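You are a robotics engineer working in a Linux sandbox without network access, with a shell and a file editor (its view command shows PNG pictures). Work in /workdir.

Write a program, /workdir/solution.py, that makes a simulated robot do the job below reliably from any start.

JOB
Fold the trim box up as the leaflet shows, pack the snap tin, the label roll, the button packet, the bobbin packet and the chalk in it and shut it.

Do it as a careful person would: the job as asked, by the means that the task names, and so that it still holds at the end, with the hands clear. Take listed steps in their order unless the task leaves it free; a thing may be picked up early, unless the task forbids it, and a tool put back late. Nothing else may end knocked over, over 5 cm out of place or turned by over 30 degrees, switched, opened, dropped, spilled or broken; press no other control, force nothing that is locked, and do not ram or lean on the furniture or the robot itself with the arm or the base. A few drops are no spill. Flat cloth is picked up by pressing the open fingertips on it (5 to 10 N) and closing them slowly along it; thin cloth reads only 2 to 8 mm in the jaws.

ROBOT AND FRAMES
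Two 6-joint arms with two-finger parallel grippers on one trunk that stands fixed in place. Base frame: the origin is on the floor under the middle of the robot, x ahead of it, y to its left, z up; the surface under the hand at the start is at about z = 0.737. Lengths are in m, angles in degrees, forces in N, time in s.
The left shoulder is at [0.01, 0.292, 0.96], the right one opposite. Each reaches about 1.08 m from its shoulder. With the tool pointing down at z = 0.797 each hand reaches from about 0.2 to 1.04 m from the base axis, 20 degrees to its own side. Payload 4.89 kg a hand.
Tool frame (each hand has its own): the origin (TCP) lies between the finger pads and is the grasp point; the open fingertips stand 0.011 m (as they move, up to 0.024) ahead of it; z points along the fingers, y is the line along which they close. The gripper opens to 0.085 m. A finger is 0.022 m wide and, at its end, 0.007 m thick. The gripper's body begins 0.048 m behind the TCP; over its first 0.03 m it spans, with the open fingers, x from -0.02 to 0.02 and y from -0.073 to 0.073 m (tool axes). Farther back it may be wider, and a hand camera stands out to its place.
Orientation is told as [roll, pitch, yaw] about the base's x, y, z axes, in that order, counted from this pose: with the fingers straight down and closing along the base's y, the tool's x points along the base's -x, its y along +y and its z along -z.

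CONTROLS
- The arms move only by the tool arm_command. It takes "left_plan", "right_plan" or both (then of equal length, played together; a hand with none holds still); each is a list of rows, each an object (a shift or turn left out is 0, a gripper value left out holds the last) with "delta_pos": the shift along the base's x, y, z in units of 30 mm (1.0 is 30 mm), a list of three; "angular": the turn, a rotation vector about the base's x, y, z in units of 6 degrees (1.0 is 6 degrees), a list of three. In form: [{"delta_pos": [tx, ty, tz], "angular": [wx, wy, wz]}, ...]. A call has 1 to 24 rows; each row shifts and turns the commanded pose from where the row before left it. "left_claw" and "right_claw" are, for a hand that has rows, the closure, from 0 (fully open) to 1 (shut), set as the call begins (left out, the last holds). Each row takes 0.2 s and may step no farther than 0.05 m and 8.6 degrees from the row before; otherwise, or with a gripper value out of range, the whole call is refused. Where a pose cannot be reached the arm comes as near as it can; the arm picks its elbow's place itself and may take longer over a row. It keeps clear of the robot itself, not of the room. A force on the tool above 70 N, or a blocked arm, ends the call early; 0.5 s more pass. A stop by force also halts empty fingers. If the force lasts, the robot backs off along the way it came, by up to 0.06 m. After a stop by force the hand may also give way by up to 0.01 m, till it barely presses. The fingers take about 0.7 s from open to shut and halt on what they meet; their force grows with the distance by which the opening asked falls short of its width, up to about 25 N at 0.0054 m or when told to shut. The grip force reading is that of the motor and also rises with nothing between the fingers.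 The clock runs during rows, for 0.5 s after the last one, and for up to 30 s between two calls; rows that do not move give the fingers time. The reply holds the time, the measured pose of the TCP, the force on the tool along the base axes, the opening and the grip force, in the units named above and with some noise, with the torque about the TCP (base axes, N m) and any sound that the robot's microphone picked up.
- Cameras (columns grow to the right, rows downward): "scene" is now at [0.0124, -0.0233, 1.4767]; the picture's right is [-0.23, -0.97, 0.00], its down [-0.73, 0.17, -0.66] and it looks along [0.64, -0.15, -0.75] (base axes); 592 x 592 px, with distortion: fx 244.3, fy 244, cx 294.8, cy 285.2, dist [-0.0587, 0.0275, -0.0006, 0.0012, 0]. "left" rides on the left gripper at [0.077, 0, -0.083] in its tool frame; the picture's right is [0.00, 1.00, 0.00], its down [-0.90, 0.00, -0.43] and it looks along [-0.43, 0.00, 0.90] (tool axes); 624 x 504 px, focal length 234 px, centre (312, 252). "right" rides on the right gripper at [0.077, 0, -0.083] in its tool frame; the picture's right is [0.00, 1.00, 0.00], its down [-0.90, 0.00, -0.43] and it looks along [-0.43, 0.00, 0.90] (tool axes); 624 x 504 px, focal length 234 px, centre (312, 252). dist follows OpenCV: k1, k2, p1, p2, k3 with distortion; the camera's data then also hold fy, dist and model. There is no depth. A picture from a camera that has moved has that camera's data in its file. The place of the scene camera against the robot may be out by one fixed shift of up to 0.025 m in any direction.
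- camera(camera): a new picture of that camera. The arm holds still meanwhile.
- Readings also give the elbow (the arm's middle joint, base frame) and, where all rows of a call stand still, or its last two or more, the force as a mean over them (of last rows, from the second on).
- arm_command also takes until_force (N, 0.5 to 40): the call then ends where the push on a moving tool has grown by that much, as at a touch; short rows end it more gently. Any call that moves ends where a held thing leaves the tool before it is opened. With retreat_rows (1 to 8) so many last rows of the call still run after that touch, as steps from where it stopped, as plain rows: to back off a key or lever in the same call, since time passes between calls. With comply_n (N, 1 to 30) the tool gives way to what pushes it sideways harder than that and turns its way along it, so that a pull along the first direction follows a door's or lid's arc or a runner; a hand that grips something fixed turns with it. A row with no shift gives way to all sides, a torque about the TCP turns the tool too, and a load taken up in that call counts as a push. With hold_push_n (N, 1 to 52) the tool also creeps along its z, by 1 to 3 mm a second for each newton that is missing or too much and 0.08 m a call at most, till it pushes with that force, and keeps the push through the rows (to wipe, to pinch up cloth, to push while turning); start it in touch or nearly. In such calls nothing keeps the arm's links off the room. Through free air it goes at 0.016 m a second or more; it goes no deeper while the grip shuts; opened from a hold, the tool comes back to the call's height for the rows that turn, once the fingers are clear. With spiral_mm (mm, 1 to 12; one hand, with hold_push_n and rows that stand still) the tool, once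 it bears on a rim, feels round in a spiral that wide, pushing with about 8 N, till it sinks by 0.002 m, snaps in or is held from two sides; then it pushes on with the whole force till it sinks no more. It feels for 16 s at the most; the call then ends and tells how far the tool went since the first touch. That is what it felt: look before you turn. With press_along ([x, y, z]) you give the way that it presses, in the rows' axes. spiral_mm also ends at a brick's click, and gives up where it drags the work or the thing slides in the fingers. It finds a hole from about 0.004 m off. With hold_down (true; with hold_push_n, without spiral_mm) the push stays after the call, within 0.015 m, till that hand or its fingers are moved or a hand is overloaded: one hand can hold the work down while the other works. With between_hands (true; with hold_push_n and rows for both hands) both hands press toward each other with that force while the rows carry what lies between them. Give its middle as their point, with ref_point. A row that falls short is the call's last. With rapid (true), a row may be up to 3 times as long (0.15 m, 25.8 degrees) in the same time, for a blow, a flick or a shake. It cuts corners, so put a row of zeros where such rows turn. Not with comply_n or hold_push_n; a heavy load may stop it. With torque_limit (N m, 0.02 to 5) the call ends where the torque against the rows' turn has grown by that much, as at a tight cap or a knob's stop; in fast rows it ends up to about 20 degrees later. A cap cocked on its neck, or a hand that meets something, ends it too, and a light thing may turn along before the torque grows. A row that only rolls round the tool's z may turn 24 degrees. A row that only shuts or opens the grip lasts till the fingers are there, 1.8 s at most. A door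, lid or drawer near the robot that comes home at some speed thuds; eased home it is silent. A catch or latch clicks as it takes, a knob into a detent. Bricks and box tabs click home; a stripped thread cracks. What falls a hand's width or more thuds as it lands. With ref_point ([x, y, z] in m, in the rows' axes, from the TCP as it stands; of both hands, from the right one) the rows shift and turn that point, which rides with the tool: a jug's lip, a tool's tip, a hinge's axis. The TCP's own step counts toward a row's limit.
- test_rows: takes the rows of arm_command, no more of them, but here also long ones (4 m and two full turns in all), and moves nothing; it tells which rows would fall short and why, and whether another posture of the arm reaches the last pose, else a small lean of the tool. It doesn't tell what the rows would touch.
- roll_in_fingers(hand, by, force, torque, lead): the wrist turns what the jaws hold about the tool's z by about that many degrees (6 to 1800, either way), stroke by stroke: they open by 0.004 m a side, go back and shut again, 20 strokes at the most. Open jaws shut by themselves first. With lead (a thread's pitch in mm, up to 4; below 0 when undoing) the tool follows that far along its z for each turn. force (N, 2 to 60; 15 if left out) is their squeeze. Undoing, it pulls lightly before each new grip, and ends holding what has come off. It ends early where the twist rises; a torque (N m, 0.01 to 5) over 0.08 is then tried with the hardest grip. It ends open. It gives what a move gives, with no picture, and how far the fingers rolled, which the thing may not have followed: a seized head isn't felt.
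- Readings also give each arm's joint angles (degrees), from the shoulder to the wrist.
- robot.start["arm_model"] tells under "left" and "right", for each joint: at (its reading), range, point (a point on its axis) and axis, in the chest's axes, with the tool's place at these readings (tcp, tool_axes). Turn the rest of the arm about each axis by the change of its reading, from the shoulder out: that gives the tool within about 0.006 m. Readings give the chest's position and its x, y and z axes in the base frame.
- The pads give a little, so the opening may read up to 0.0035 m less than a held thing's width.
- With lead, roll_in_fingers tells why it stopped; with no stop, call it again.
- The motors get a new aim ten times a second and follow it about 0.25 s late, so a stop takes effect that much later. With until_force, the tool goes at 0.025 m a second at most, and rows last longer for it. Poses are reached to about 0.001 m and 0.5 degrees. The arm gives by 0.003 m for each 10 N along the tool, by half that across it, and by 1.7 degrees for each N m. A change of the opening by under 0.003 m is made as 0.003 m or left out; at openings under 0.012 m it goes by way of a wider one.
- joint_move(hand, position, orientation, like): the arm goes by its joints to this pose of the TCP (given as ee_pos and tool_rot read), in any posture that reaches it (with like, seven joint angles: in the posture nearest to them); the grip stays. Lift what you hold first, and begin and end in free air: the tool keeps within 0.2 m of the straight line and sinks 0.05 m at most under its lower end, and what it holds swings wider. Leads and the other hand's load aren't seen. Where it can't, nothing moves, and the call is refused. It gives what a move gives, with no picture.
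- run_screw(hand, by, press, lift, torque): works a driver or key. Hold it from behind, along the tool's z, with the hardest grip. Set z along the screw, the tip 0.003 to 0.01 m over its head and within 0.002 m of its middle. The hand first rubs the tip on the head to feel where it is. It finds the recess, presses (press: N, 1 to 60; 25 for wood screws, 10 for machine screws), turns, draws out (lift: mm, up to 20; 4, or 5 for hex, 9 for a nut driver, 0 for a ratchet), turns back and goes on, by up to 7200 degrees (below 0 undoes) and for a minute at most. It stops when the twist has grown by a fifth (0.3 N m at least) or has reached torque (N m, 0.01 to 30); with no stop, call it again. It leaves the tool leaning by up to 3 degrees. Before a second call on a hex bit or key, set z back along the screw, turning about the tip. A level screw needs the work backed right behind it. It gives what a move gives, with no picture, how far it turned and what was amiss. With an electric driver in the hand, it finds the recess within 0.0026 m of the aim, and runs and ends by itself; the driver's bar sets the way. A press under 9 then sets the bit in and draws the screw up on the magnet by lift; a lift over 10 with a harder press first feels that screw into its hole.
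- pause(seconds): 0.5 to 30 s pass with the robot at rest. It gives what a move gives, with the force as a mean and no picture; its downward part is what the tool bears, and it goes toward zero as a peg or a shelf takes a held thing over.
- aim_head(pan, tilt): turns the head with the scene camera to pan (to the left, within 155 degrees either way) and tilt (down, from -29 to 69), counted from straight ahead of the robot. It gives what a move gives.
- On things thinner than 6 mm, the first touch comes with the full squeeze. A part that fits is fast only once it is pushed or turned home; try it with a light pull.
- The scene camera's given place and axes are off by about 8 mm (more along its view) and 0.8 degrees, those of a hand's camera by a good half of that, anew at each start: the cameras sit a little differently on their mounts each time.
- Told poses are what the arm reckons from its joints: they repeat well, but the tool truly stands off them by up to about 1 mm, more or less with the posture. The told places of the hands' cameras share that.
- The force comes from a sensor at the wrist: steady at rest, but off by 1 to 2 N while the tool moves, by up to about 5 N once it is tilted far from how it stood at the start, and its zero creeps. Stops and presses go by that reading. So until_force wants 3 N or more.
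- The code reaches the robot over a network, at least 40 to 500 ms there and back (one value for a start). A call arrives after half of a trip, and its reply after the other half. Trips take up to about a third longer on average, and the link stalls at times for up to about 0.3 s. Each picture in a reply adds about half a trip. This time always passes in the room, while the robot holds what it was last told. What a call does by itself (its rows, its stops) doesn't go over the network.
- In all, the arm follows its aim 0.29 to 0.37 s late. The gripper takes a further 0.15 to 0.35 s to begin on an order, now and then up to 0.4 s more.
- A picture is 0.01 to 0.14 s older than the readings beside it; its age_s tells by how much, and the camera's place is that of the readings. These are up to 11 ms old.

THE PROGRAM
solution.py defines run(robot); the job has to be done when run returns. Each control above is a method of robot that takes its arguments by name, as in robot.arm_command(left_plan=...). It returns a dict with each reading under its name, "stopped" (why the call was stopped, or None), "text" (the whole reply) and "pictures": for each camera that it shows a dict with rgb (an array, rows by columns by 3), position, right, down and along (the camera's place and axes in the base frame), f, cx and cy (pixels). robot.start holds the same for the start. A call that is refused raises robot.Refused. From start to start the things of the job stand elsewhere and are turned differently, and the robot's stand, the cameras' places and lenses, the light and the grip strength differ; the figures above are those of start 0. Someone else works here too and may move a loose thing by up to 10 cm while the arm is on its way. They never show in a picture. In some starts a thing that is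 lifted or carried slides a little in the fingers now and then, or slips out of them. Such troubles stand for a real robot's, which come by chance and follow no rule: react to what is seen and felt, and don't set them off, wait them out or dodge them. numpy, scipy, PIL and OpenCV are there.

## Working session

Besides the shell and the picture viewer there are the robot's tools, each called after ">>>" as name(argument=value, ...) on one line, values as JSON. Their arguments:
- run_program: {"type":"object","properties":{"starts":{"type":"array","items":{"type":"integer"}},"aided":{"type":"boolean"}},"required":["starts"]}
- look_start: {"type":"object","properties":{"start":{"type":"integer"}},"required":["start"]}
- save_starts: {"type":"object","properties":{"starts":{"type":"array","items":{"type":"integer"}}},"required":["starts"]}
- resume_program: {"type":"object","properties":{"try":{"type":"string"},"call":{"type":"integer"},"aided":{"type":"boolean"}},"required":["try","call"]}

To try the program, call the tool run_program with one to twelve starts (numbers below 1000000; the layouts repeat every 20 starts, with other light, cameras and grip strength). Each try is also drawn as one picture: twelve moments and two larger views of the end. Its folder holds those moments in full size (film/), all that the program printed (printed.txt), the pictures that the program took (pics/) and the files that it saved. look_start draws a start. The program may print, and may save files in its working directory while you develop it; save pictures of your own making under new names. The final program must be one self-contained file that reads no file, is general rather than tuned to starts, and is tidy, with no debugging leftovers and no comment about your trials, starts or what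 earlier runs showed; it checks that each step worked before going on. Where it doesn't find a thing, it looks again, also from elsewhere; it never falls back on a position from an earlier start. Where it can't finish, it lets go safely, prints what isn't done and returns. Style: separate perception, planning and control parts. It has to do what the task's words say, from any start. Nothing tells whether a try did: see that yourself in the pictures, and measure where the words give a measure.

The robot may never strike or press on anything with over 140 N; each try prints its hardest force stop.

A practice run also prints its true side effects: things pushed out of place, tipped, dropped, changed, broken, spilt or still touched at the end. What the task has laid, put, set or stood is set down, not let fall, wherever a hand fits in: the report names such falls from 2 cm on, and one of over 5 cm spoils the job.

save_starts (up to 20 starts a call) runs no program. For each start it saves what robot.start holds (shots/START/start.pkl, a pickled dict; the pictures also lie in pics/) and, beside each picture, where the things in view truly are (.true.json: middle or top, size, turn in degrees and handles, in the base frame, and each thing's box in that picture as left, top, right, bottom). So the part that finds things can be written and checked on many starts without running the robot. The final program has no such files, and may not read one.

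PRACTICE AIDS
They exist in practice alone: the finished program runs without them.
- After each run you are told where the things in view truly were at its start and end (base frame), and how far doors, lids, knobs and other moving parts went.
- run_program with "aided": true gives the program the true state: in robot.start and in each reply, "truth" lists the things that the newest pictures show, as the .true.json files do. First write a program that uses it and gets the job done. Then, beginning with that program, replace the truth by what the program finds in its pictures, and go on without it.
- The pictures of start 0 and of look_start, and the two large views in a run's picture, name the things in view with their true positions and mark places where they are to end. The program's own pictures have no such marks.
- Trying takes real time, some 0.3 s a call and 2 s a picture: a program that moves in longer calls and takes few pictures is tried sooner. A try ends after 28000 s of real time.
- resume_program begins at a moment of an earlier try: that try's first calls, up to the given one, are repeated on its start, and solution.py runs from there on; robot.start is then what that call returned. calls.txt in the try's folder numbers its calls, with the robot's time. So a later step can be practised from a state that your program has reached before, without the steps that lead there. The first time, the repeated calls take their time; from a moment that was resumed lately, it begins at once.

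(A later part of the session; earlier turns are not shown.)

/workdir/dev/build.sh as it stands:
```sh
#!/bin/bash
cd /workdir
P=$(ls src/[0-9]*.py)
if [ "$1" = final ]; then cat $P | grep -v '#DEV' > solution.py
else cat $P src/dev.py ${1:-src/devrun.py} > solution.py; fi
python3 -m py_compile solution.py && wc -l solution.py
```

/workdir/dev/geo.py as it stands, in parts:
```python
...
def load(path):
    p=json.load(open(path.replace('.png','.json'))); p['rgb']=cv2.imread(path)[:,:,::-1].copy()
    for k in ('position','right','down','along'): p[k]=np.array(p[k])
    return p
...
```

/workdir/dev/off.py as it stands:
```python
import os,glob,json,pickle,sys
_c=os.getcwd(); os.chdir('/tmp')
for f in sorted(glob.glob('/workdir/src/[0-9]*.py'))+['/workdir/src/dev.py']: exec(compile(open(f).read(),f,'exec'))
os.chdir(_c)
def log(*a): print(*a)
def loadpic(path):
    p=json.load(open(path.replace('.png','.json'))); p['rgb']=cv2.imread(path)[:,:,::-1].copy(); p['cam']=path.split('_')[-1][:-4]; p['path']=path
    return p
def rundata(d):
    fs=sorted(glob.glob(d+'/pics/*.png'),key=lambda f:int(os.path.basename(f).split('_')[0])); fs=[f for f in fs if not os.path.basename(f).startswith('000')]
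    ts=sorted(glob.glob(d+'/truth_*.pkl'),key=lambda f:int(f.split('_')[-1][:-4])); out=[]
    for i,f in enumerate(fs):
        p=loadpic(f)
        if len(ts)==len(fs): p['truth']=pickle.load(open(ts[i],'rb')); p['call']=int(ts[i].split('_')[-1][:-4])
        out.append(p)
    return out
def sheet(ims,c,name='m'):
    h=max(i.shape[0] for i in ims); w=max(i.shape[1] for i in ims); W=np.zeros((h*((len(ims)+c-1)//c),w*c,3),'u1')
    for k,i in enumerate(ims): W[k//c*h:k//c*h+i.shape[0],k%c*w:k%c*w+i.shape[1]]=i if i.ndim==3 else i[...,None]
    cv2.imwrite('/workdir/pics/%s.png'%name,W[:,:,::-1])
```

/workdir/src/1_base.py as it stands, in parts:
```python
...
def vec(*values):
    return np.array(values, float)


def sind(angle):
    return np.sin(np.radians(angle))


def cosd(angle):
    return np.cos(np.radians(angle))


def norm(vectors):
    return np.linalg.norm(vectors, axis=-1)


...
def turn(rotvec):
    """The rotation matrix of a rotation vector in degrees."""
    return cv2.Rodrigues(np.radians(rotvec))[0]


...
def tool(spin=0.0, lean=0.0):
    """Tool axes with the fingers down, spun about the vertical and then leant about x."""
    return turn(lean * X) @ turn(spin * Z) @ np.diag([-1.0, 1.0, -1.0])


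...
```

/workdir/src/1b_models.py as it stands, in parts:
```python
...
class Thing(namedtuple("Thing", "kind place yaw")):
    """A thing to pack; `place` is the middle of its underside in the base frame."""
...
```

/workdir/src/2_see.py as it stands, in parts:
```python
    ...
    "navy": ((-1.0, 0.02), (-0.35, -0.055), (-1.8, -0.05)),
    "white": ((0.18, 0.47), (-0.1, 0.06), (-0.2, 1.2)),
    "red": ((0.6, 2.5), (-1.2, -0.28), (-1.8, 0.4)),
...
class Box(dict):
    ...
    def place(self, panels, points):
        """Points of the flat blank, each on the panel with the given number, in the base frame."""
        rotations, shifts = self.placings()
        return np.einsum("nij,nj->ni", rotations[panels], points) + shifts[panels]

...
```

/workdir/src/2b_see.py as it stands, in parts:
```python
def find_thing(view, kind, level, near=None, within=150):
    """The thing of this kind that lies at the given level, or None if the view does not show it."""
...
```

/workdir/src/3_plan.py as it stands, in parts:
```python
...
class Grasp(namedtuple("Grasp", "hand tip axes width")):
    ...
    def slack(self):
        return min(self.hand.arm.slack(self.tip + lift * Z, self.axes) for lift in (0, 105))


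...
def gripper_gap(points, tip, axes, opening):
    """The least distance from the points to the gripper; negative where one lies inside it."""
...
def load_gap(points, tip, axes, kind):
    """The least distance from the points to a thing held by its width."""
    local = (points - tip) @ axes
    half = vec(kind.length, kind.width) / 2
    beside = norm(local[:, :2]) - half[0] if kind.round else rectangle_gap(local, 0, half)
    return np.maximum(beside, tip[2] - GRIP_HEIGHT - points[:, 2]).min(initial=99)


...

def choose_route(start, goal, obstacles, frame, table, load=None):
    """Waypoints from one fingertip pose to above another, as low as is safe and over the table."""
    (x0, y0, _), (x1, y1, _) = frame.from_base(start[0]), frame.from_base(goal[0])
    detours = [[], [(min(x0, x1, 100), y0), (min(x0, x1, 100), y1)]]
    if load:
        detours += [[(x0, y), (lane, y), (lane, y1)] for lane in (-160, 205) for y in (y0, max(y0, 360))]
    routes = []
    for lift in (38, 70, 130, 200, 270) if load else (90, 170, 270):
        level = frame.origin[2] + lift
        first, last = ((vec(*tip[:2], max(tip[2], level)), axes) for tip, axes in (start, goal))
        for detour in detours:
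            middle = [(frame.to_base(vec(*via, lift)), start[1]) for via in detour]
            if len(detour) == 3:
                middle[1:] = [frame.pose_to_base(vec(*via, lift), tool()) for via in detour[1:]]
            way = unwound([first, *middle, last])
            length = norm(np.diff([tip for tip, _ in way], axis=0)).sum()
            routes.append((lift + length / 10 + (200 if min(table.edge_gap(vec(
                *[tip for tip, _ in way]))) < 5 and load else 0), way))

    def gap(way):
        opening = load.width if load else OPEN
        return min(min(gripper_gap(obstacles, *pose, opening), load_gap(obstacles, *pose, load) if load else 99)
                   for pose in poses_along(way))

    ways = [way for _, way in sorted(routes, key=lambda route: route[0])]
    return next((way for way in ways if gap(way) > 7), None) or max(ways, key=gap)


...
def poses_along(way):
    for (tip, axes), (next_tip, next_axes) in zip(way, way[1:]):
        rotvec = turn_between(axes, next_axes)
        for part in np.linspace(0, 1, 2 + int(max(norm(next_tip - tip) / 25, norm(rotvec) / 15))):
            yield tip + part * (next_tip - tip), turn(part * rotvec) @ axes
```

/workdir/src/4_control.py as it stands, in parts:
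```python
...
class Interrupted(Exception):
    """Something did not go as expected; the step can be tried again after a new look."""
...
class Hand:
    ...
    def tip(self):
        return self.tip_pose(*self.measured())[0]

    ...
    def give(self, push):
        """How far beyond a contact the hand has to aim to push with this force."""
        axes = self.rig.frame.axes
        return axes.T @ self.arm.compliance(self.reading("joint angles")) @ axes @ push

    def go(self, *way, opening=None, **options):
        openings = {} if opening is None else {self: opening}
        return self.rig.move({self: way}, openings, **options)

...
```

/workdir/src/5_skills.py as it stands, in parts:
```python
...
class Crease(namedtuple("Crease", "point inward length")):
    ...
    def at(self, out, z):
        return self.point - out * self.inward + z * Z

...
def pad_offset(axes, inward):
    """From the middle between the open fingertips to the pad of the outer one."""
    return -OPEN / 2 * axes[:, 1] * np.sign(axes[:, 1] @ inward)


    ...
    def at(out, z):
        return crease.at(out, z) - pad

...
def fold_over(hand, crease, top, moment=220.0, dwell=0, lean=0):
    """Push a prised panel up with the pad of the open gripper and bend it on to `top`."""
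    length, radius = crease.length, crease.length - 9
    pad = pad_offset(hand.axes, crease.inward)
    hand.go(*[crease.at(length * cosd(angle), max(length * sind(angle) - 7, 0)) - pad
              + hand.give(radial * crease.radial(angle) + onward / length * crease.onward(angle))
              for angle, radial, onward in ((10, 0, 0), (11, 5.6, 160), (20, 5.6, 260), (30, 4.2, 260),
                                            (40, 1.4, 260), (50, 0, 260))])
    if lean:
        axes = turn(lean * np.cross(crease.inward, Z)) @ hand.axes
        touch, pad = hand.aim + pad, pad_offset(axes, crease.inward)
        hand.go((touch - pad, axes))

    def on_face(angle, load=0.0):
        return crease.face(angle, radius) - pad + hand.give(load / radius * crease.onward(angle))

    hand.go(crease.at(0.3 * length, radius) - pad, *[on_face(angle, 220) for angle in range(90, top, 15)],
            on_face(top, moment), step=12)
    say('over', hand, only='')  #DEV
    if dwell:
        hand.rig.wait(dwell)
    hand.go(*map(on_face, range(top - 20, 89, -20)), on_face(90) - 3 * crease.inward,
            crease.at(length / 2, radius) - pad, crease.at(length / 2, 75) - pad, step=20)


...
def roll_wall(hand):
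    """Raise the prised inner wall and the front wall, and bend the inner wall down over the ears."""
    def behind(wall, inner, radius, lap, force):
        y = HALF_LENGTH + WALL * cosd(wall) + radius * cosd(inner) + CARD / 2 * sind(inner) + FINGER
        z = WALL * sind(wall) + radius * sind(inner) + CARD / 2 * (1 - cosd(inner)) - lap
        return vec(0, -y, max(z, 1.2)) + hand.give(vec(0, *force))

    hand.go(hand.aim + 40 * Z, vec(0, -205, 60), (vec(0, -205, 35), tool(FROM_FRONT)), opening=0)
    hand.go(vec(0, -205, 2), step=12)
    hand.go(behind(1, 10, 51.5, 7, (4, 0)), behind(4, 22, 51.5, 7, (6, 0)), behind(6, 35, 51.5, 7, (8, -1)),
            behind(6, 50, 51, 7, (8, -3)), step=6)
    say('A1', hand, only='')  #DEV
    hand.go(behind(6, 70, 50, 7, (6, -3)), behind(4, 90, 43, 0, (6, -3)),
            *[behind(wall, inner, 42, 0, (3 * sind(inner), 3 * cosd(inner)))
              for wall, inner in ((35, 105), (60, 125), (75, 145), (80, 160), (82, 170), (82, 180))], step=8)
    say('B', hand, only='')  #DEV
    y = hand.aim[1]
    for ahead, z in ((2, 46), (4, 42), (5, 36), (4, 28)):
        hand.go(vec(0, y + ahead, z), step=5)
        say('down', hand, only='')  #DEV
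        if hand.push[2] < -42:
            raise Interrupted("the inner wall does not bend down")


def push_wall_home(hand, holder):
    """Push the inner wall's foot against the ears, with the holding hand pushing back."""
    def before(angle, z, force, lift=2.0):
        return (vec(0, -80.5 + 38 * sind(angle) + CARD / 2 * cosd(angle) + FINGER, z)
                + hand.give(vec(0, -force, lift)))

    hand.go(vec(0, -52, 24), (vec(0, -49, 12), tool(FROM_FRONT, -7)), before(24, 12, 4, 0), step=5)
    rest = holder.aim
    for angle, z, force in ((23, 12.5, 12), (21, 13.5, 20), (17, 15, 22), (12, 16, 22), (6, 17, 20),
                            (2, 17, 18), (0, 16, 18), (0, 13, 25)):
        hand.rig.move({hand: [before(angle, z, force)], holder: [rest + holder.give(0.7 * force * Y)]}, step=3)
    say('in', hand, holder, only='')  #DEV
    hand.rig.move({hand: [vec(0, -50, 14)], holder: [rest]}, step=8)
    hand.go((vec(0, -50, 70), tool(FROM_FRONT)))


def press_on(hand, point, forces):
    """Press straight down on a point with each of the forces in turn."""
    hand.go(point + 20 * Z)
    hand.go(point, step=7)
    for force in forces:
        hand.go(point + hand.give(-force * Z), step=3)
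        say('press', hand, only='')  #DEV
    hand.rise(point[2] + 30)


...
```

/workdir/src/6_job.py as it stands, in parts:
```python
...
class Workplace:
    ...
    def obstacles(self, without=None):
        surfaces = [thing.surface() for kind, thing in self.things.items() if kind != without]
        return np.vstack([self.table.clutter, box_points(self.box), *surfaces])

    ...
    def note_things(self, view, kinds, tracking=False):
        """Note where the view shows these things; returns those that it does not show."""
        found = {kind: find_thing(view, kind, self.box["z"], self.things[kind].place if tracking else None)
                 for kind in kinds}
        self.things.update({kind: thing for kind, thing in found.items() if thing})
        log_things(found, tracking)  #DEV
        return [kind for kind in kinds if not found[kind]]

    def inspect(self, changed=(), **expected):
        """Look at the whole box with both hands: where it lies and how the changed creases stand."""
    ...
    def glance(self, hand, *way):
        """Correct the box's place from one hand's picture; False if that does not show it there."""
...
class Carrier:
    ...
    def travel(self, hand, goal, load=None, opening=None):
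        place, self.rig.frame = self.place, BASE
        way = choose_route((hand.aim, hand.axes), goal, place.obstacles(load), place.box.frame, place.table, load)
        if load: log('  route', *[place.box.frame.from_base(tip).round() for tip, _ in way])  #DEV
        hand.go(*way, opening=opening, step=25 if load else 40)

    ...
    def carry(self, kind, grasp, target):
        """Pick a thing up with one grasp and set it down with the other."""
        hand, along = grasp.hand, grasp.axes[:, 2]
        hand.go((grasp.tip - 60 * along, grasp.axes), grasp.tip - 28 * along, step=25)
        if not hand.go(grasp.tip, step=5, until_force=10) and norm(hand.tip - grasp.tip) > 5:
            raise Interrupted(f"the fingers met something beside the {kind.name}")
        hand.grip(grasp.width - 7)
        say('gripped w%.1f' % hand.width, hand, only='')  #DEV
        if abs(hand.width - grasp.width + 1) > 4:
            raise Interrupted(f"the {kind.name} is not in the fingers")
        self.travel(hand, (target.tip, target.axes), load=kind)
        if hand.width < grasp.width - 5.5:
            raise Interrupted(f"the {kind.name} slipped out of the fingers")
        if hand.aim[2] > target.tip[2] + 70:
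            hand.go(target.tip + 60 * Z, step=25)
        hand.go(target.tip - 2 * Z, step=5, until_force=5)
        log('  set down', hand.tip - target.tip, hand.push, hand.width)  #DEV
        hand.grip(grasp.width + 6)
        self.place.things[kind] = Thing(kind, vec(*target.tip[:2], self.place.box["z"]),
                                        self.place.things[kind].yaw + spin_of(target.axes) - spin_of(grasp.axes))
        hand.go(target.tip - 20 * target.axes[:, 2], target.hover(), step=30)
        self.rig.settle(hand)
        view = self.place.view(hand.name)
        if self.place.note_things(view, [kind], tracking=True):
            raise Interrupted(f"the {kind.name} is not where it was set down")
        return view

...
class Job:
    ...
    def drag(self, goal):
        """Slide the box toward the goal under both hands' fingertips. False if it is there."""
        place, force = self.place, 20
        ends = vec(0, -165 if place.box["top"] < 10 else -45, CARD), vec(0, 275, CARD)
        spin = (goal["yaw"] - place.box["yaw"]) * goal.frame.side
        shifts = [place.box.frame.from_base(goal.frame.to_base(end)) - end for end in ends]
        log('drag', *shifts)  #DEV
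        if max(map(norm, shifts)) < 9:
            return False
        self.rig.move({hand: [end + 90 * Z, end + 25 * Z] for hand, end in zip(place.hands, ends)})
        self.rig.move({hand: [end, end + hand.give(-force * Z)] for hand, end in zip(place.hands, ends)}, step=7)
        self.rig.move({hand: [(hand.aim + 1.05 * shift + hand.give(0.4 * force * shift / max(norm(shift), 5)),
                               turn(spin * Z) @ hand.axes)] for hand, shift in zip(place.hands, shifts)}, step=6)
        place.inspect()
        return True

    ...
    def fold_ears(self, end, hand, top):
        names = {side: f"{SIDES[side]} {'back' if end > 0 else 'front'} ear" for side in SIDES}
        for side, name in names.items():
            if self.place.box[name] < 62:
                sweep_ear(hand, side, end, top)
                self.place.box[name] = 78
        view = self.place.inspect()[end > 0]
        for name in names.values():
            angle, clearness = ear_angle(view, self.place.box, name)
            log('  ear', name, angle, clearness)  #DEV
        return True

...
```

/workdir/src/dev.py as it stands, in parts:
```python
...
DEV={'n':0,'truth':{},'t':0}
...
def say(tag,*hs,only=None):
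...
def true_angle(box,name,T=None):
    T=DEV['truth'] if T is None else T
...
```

View /workdir/pics/m.png

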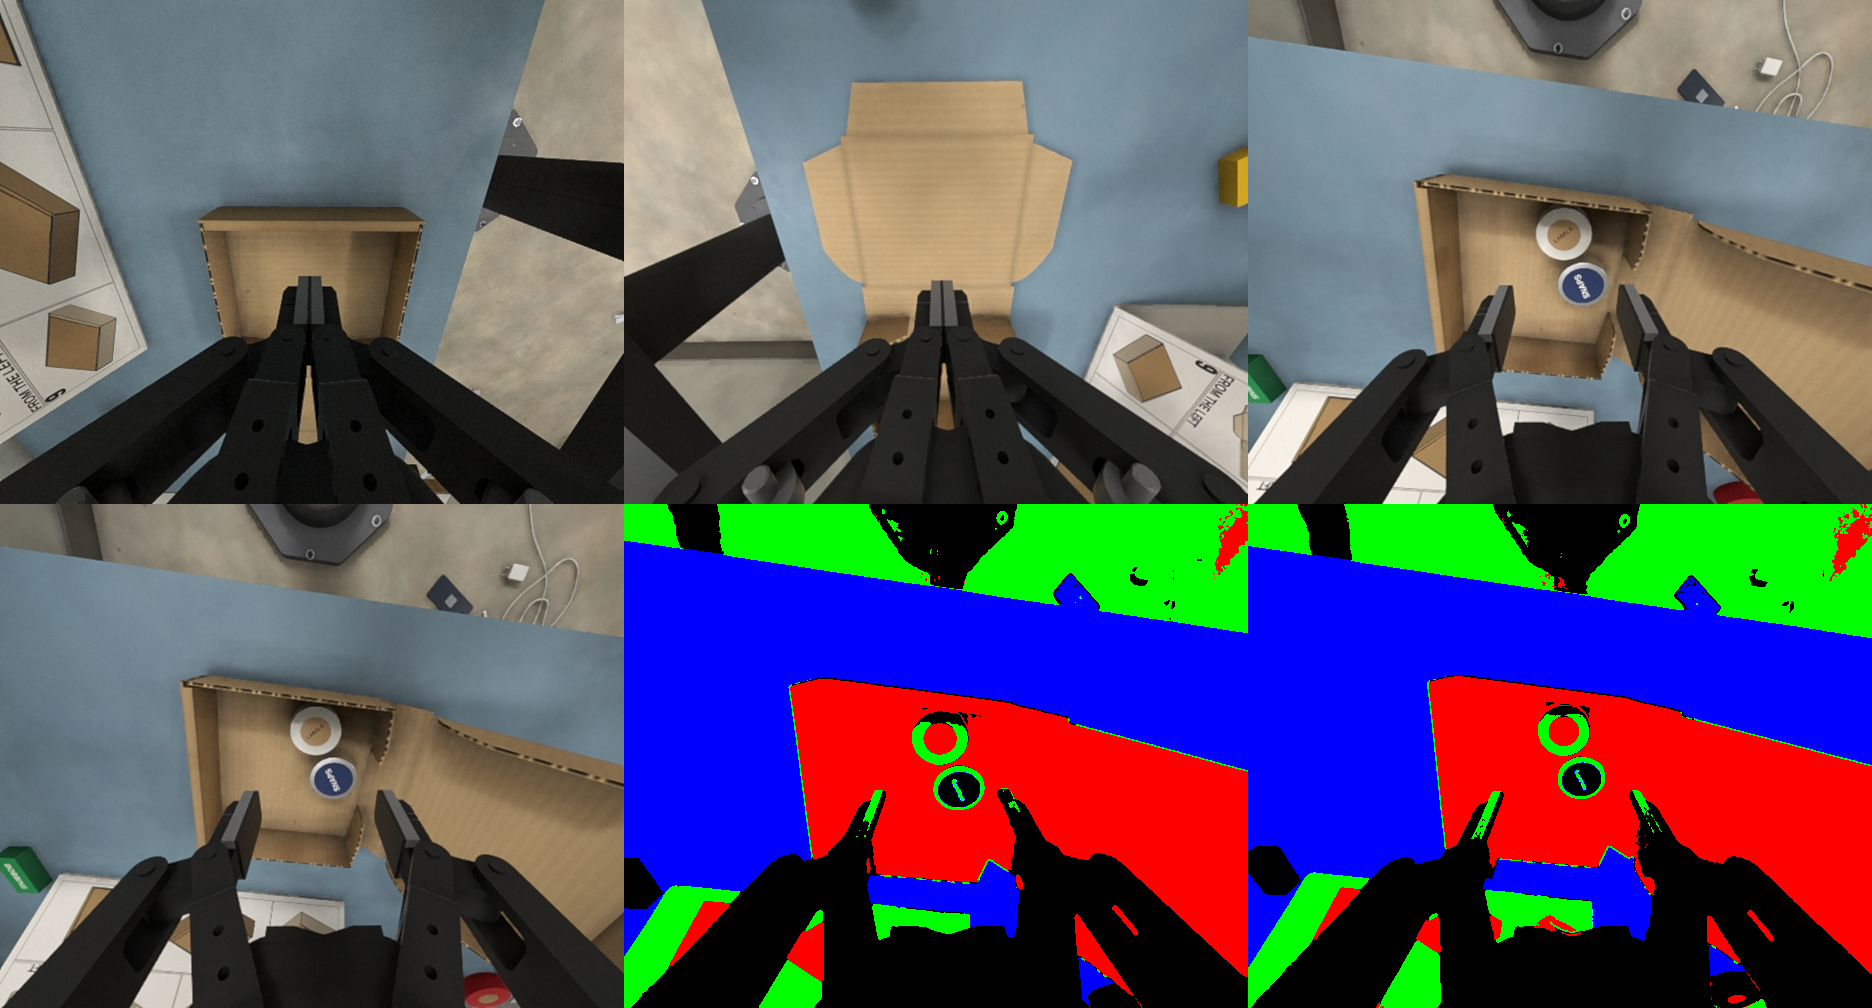

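```bash
cd /workdir && cat > dev/rep.py <<'E'
def rep(f,a,b,n=1):
    f='/workdir/src/'+f; s=open(f).read(); assert s.count(a)==n,(f,s.count(a),a); open(f,'w').write(s.replace(a,b))
E
cat >> dev/off.py <<'E'
def state(d,n): return pickle.load(open(d+'/state_%d.pkl'%n,'rb'))
E
cat > dev/sum.py <<'E'
import sys,glob,re,os
n=sys.argv[1] if len(sys.argv)>1 else sorted(glob.glob('/workdir/runs/*'))[-1].split('/')[-1][:3]
for d in sorted(glob.glob('/workdir/runs/%03d_*'%int(n)),key=lambda d:int(d.split('start')[-1])):
    print('##',os.path.basename(d)); step=''; shown=''
    if not os.path.exists(d+'/log.txt'): print(open(d+'/printed.txt').read()); continue
    for l in open(d+'/log.txt'):
        l=l.rstrip()
        if '=====' in l:
            s=l.split('===== ')[1].split(' t=')[0]
            if s==step: print('  AGAIN',l)
            step=s; continue
        if re.search('MISHAP|NEAR|REACH|DESYNC|POPPED|GAVE|END|NONE|TILT|!!',l) or ('STOP' in l and 'as was asked' not in l):
            print('  ',('[%s] '%step[-12:] if step!=shown else '')+l[:170]); shown=step
E
cat > dev/resume.py <<'E'
import sys,glob,pickle,zlib,base64
d=glob.glob('/workdir/runs/%03d_start%s'%(int(sys.argv[1]),sys.argv[2]))[0]; b=open(d+'/state_%s.pkl'%sys.argv[3],'rb').read()
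open('/tmp/resume.py','w').write('STATE=%r\nUPTO=%s\n'%(base64.b64encode(zlib.compress(b)),sys.argv[4] if len(sys.argv)>4 else 99)+(open(sys.argv[5]).read() if len(sys.argv)>5 else ''))
print(d,'call',pickle.loads(b)['n'])
import os; os.system('/workdir/dev/build.sh /tmp/resume.py')
E
cat > /tmp/p.py <<'E'
exec(open('/workdir/dev/rep.py').read())
rep('2_see.py','(-0.1, 0.06), (-0.2, 1.2))','(-0.1, 0.06), (-0.55, 1.2))')
rep('5_skills.py','''    """Push a prised panel up with the pad of the open gripper and bend it on to `top`."""
    length, radius = crease.length, crease.length - 9
    pad = pad_offset(hand.axes, crease.inward)
    hand.go(*[crease.at(length * cosd(angle), max(length * sind(angle) - 7, 0)) - pad
              + hand.give(radial * crease.radial(angle) + onward / length * crease.onward(angle))
              for angle, radial, onward in ((10, 0, 0), (11, 5.6, 160), (20, 5.6, 260), (30, 4.2, 260),
                                            (40, 1.4, 260), (50, 0, 260))])
''','''    """Push a prised panel up with the pad of the open gripper and bend it on to `top`."""
    length, radius = crease.length, crease.length - 9
    pad, zero = pad_offset(hand.axes, crease.inward), hand.push
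    hand.go(*[crease.at(length - 1.5, 1) - pad + hand.give(9 * crease.inward)] * 2, step=3)
    crease = crease._replace(point=crease.at((crease.point - hand.tip - pad) @ crease.inward - length + 0.7, 0))
    say('retouch %s' % crease.point, hand, only='')  #DEV
    hand.go(*[crease.at(length * cosd(angle), max(length * sind(angle) - 7, 1)) - pad
              + hand.give(radial * crease.radial(angle) + onward / length * crease.onward(angle))
              for angle, radial, onward in ((11, 8, 100), (20, 8, 260), (30, 6, 260), (40, 3, 260), (50, 0, 260))])
    say('stage2', hand, only='')  #DEV
    if norm(hand.push - zero) < 3:
        raise Interrupted("the panel slipped off the pad")
''')
rep('3_plan.py','def choose_route(start, goal, obstacles, frame, table, load=None):','def choose_route(arm, start, goal, obstacles, frame, table, load=None):')
rep('3_plan.py','''        return min(min(gripper_gap(obstacles, *pose, opening), load_gap(obstacles, *pose, load) if load else 99)
                   for pose in poses_along(way))''','''        return min(min(gripper_gap(obstacles, *pose, opening), arm.slack(*pose) + 7,
                       load_gap(obstacles, *pose, load) if load else 99) for pose in poses_along(way))''')
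rep('6_job.py','''        way = choose_route((hand.aim, hand.axes), goal, place.obstacles(load), place.box.frame, place.table, load)''',
'''        way = choose_route(hand.arm, (hand.aim, hand.axes), goal, place.obstacles(load), place.box.frame,
                           place.table, load)''')
rep('6_job.py','''                               turn(spin * Z) @ hand.axes)] for hand, shift in zip(place.hands, shifts)}, step=6)
        place.inspect()''','''                               turn(spin * Z) @ hand.axes)] for hand, shift in zip(place.hands, shifts)}, step=6)
        place.inspect(x=goal["x"], y=goal["y"], yaw=goal["yaw"])''')
rep('6_job.py','''        view = self.place.inspect()[end > 0]
''','''        view = self.place.glance(hand, (vec(0, 95 * end, 120), tool(-90 * end)))
''')
rep('6_job.py','''            log('  ear', name, angle, clearness)  #DEV
''','''            log('  ear', name, angle, clearness, true_angle(self.place.box, name))  #DEV
        self.place.inspect()
''')
rep('6_job.py','''        found = {kind: find_thing(view, kind, self.box["z"], self.things[kind].place if tracking else None)
                 for kind in kinds}''','''        found = {kind: find_thing(view, kind, self.things[kind].place[2], self.things[kind].place) if tracking
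                 else find_thing(view, kind, self.box["z"]) for kind in kinds}''')
rep('6_job.py','''Thing(kind, vec(*target.tip[:2], self.place.box["z"]),''','''Thing(kind, self.place.things[kind].place + target.tip - grasp.tip,''')
rep('5_skills.py','''holder: [rest + holder.give(0.7 * force * Y)]}, step=3)
    say('in', hand, holder, only='')  #DEV
''','''holder: [rest + holder.give(0.7 * force * Y)]}, step=3)
        say('in', hand, holder, only='fw wt iw')  #DEV
''')
rep('5_skills.py',"say('down', hand, only='')","say('down', hand, only='fw wt iw')")
rep('5_skills.py',"say('press', hand, only='')","say('press', hand, only='fw wt iw')")
E
python3 /tmp/p.py && python3 dev/resume.py 43 7 3 4
```

```text
1835 solution.py
/workdir/runs/043_start7 call 151
```

```bash
cd /workdir && dev/build.sh
```

```text
1833 solution.py
```

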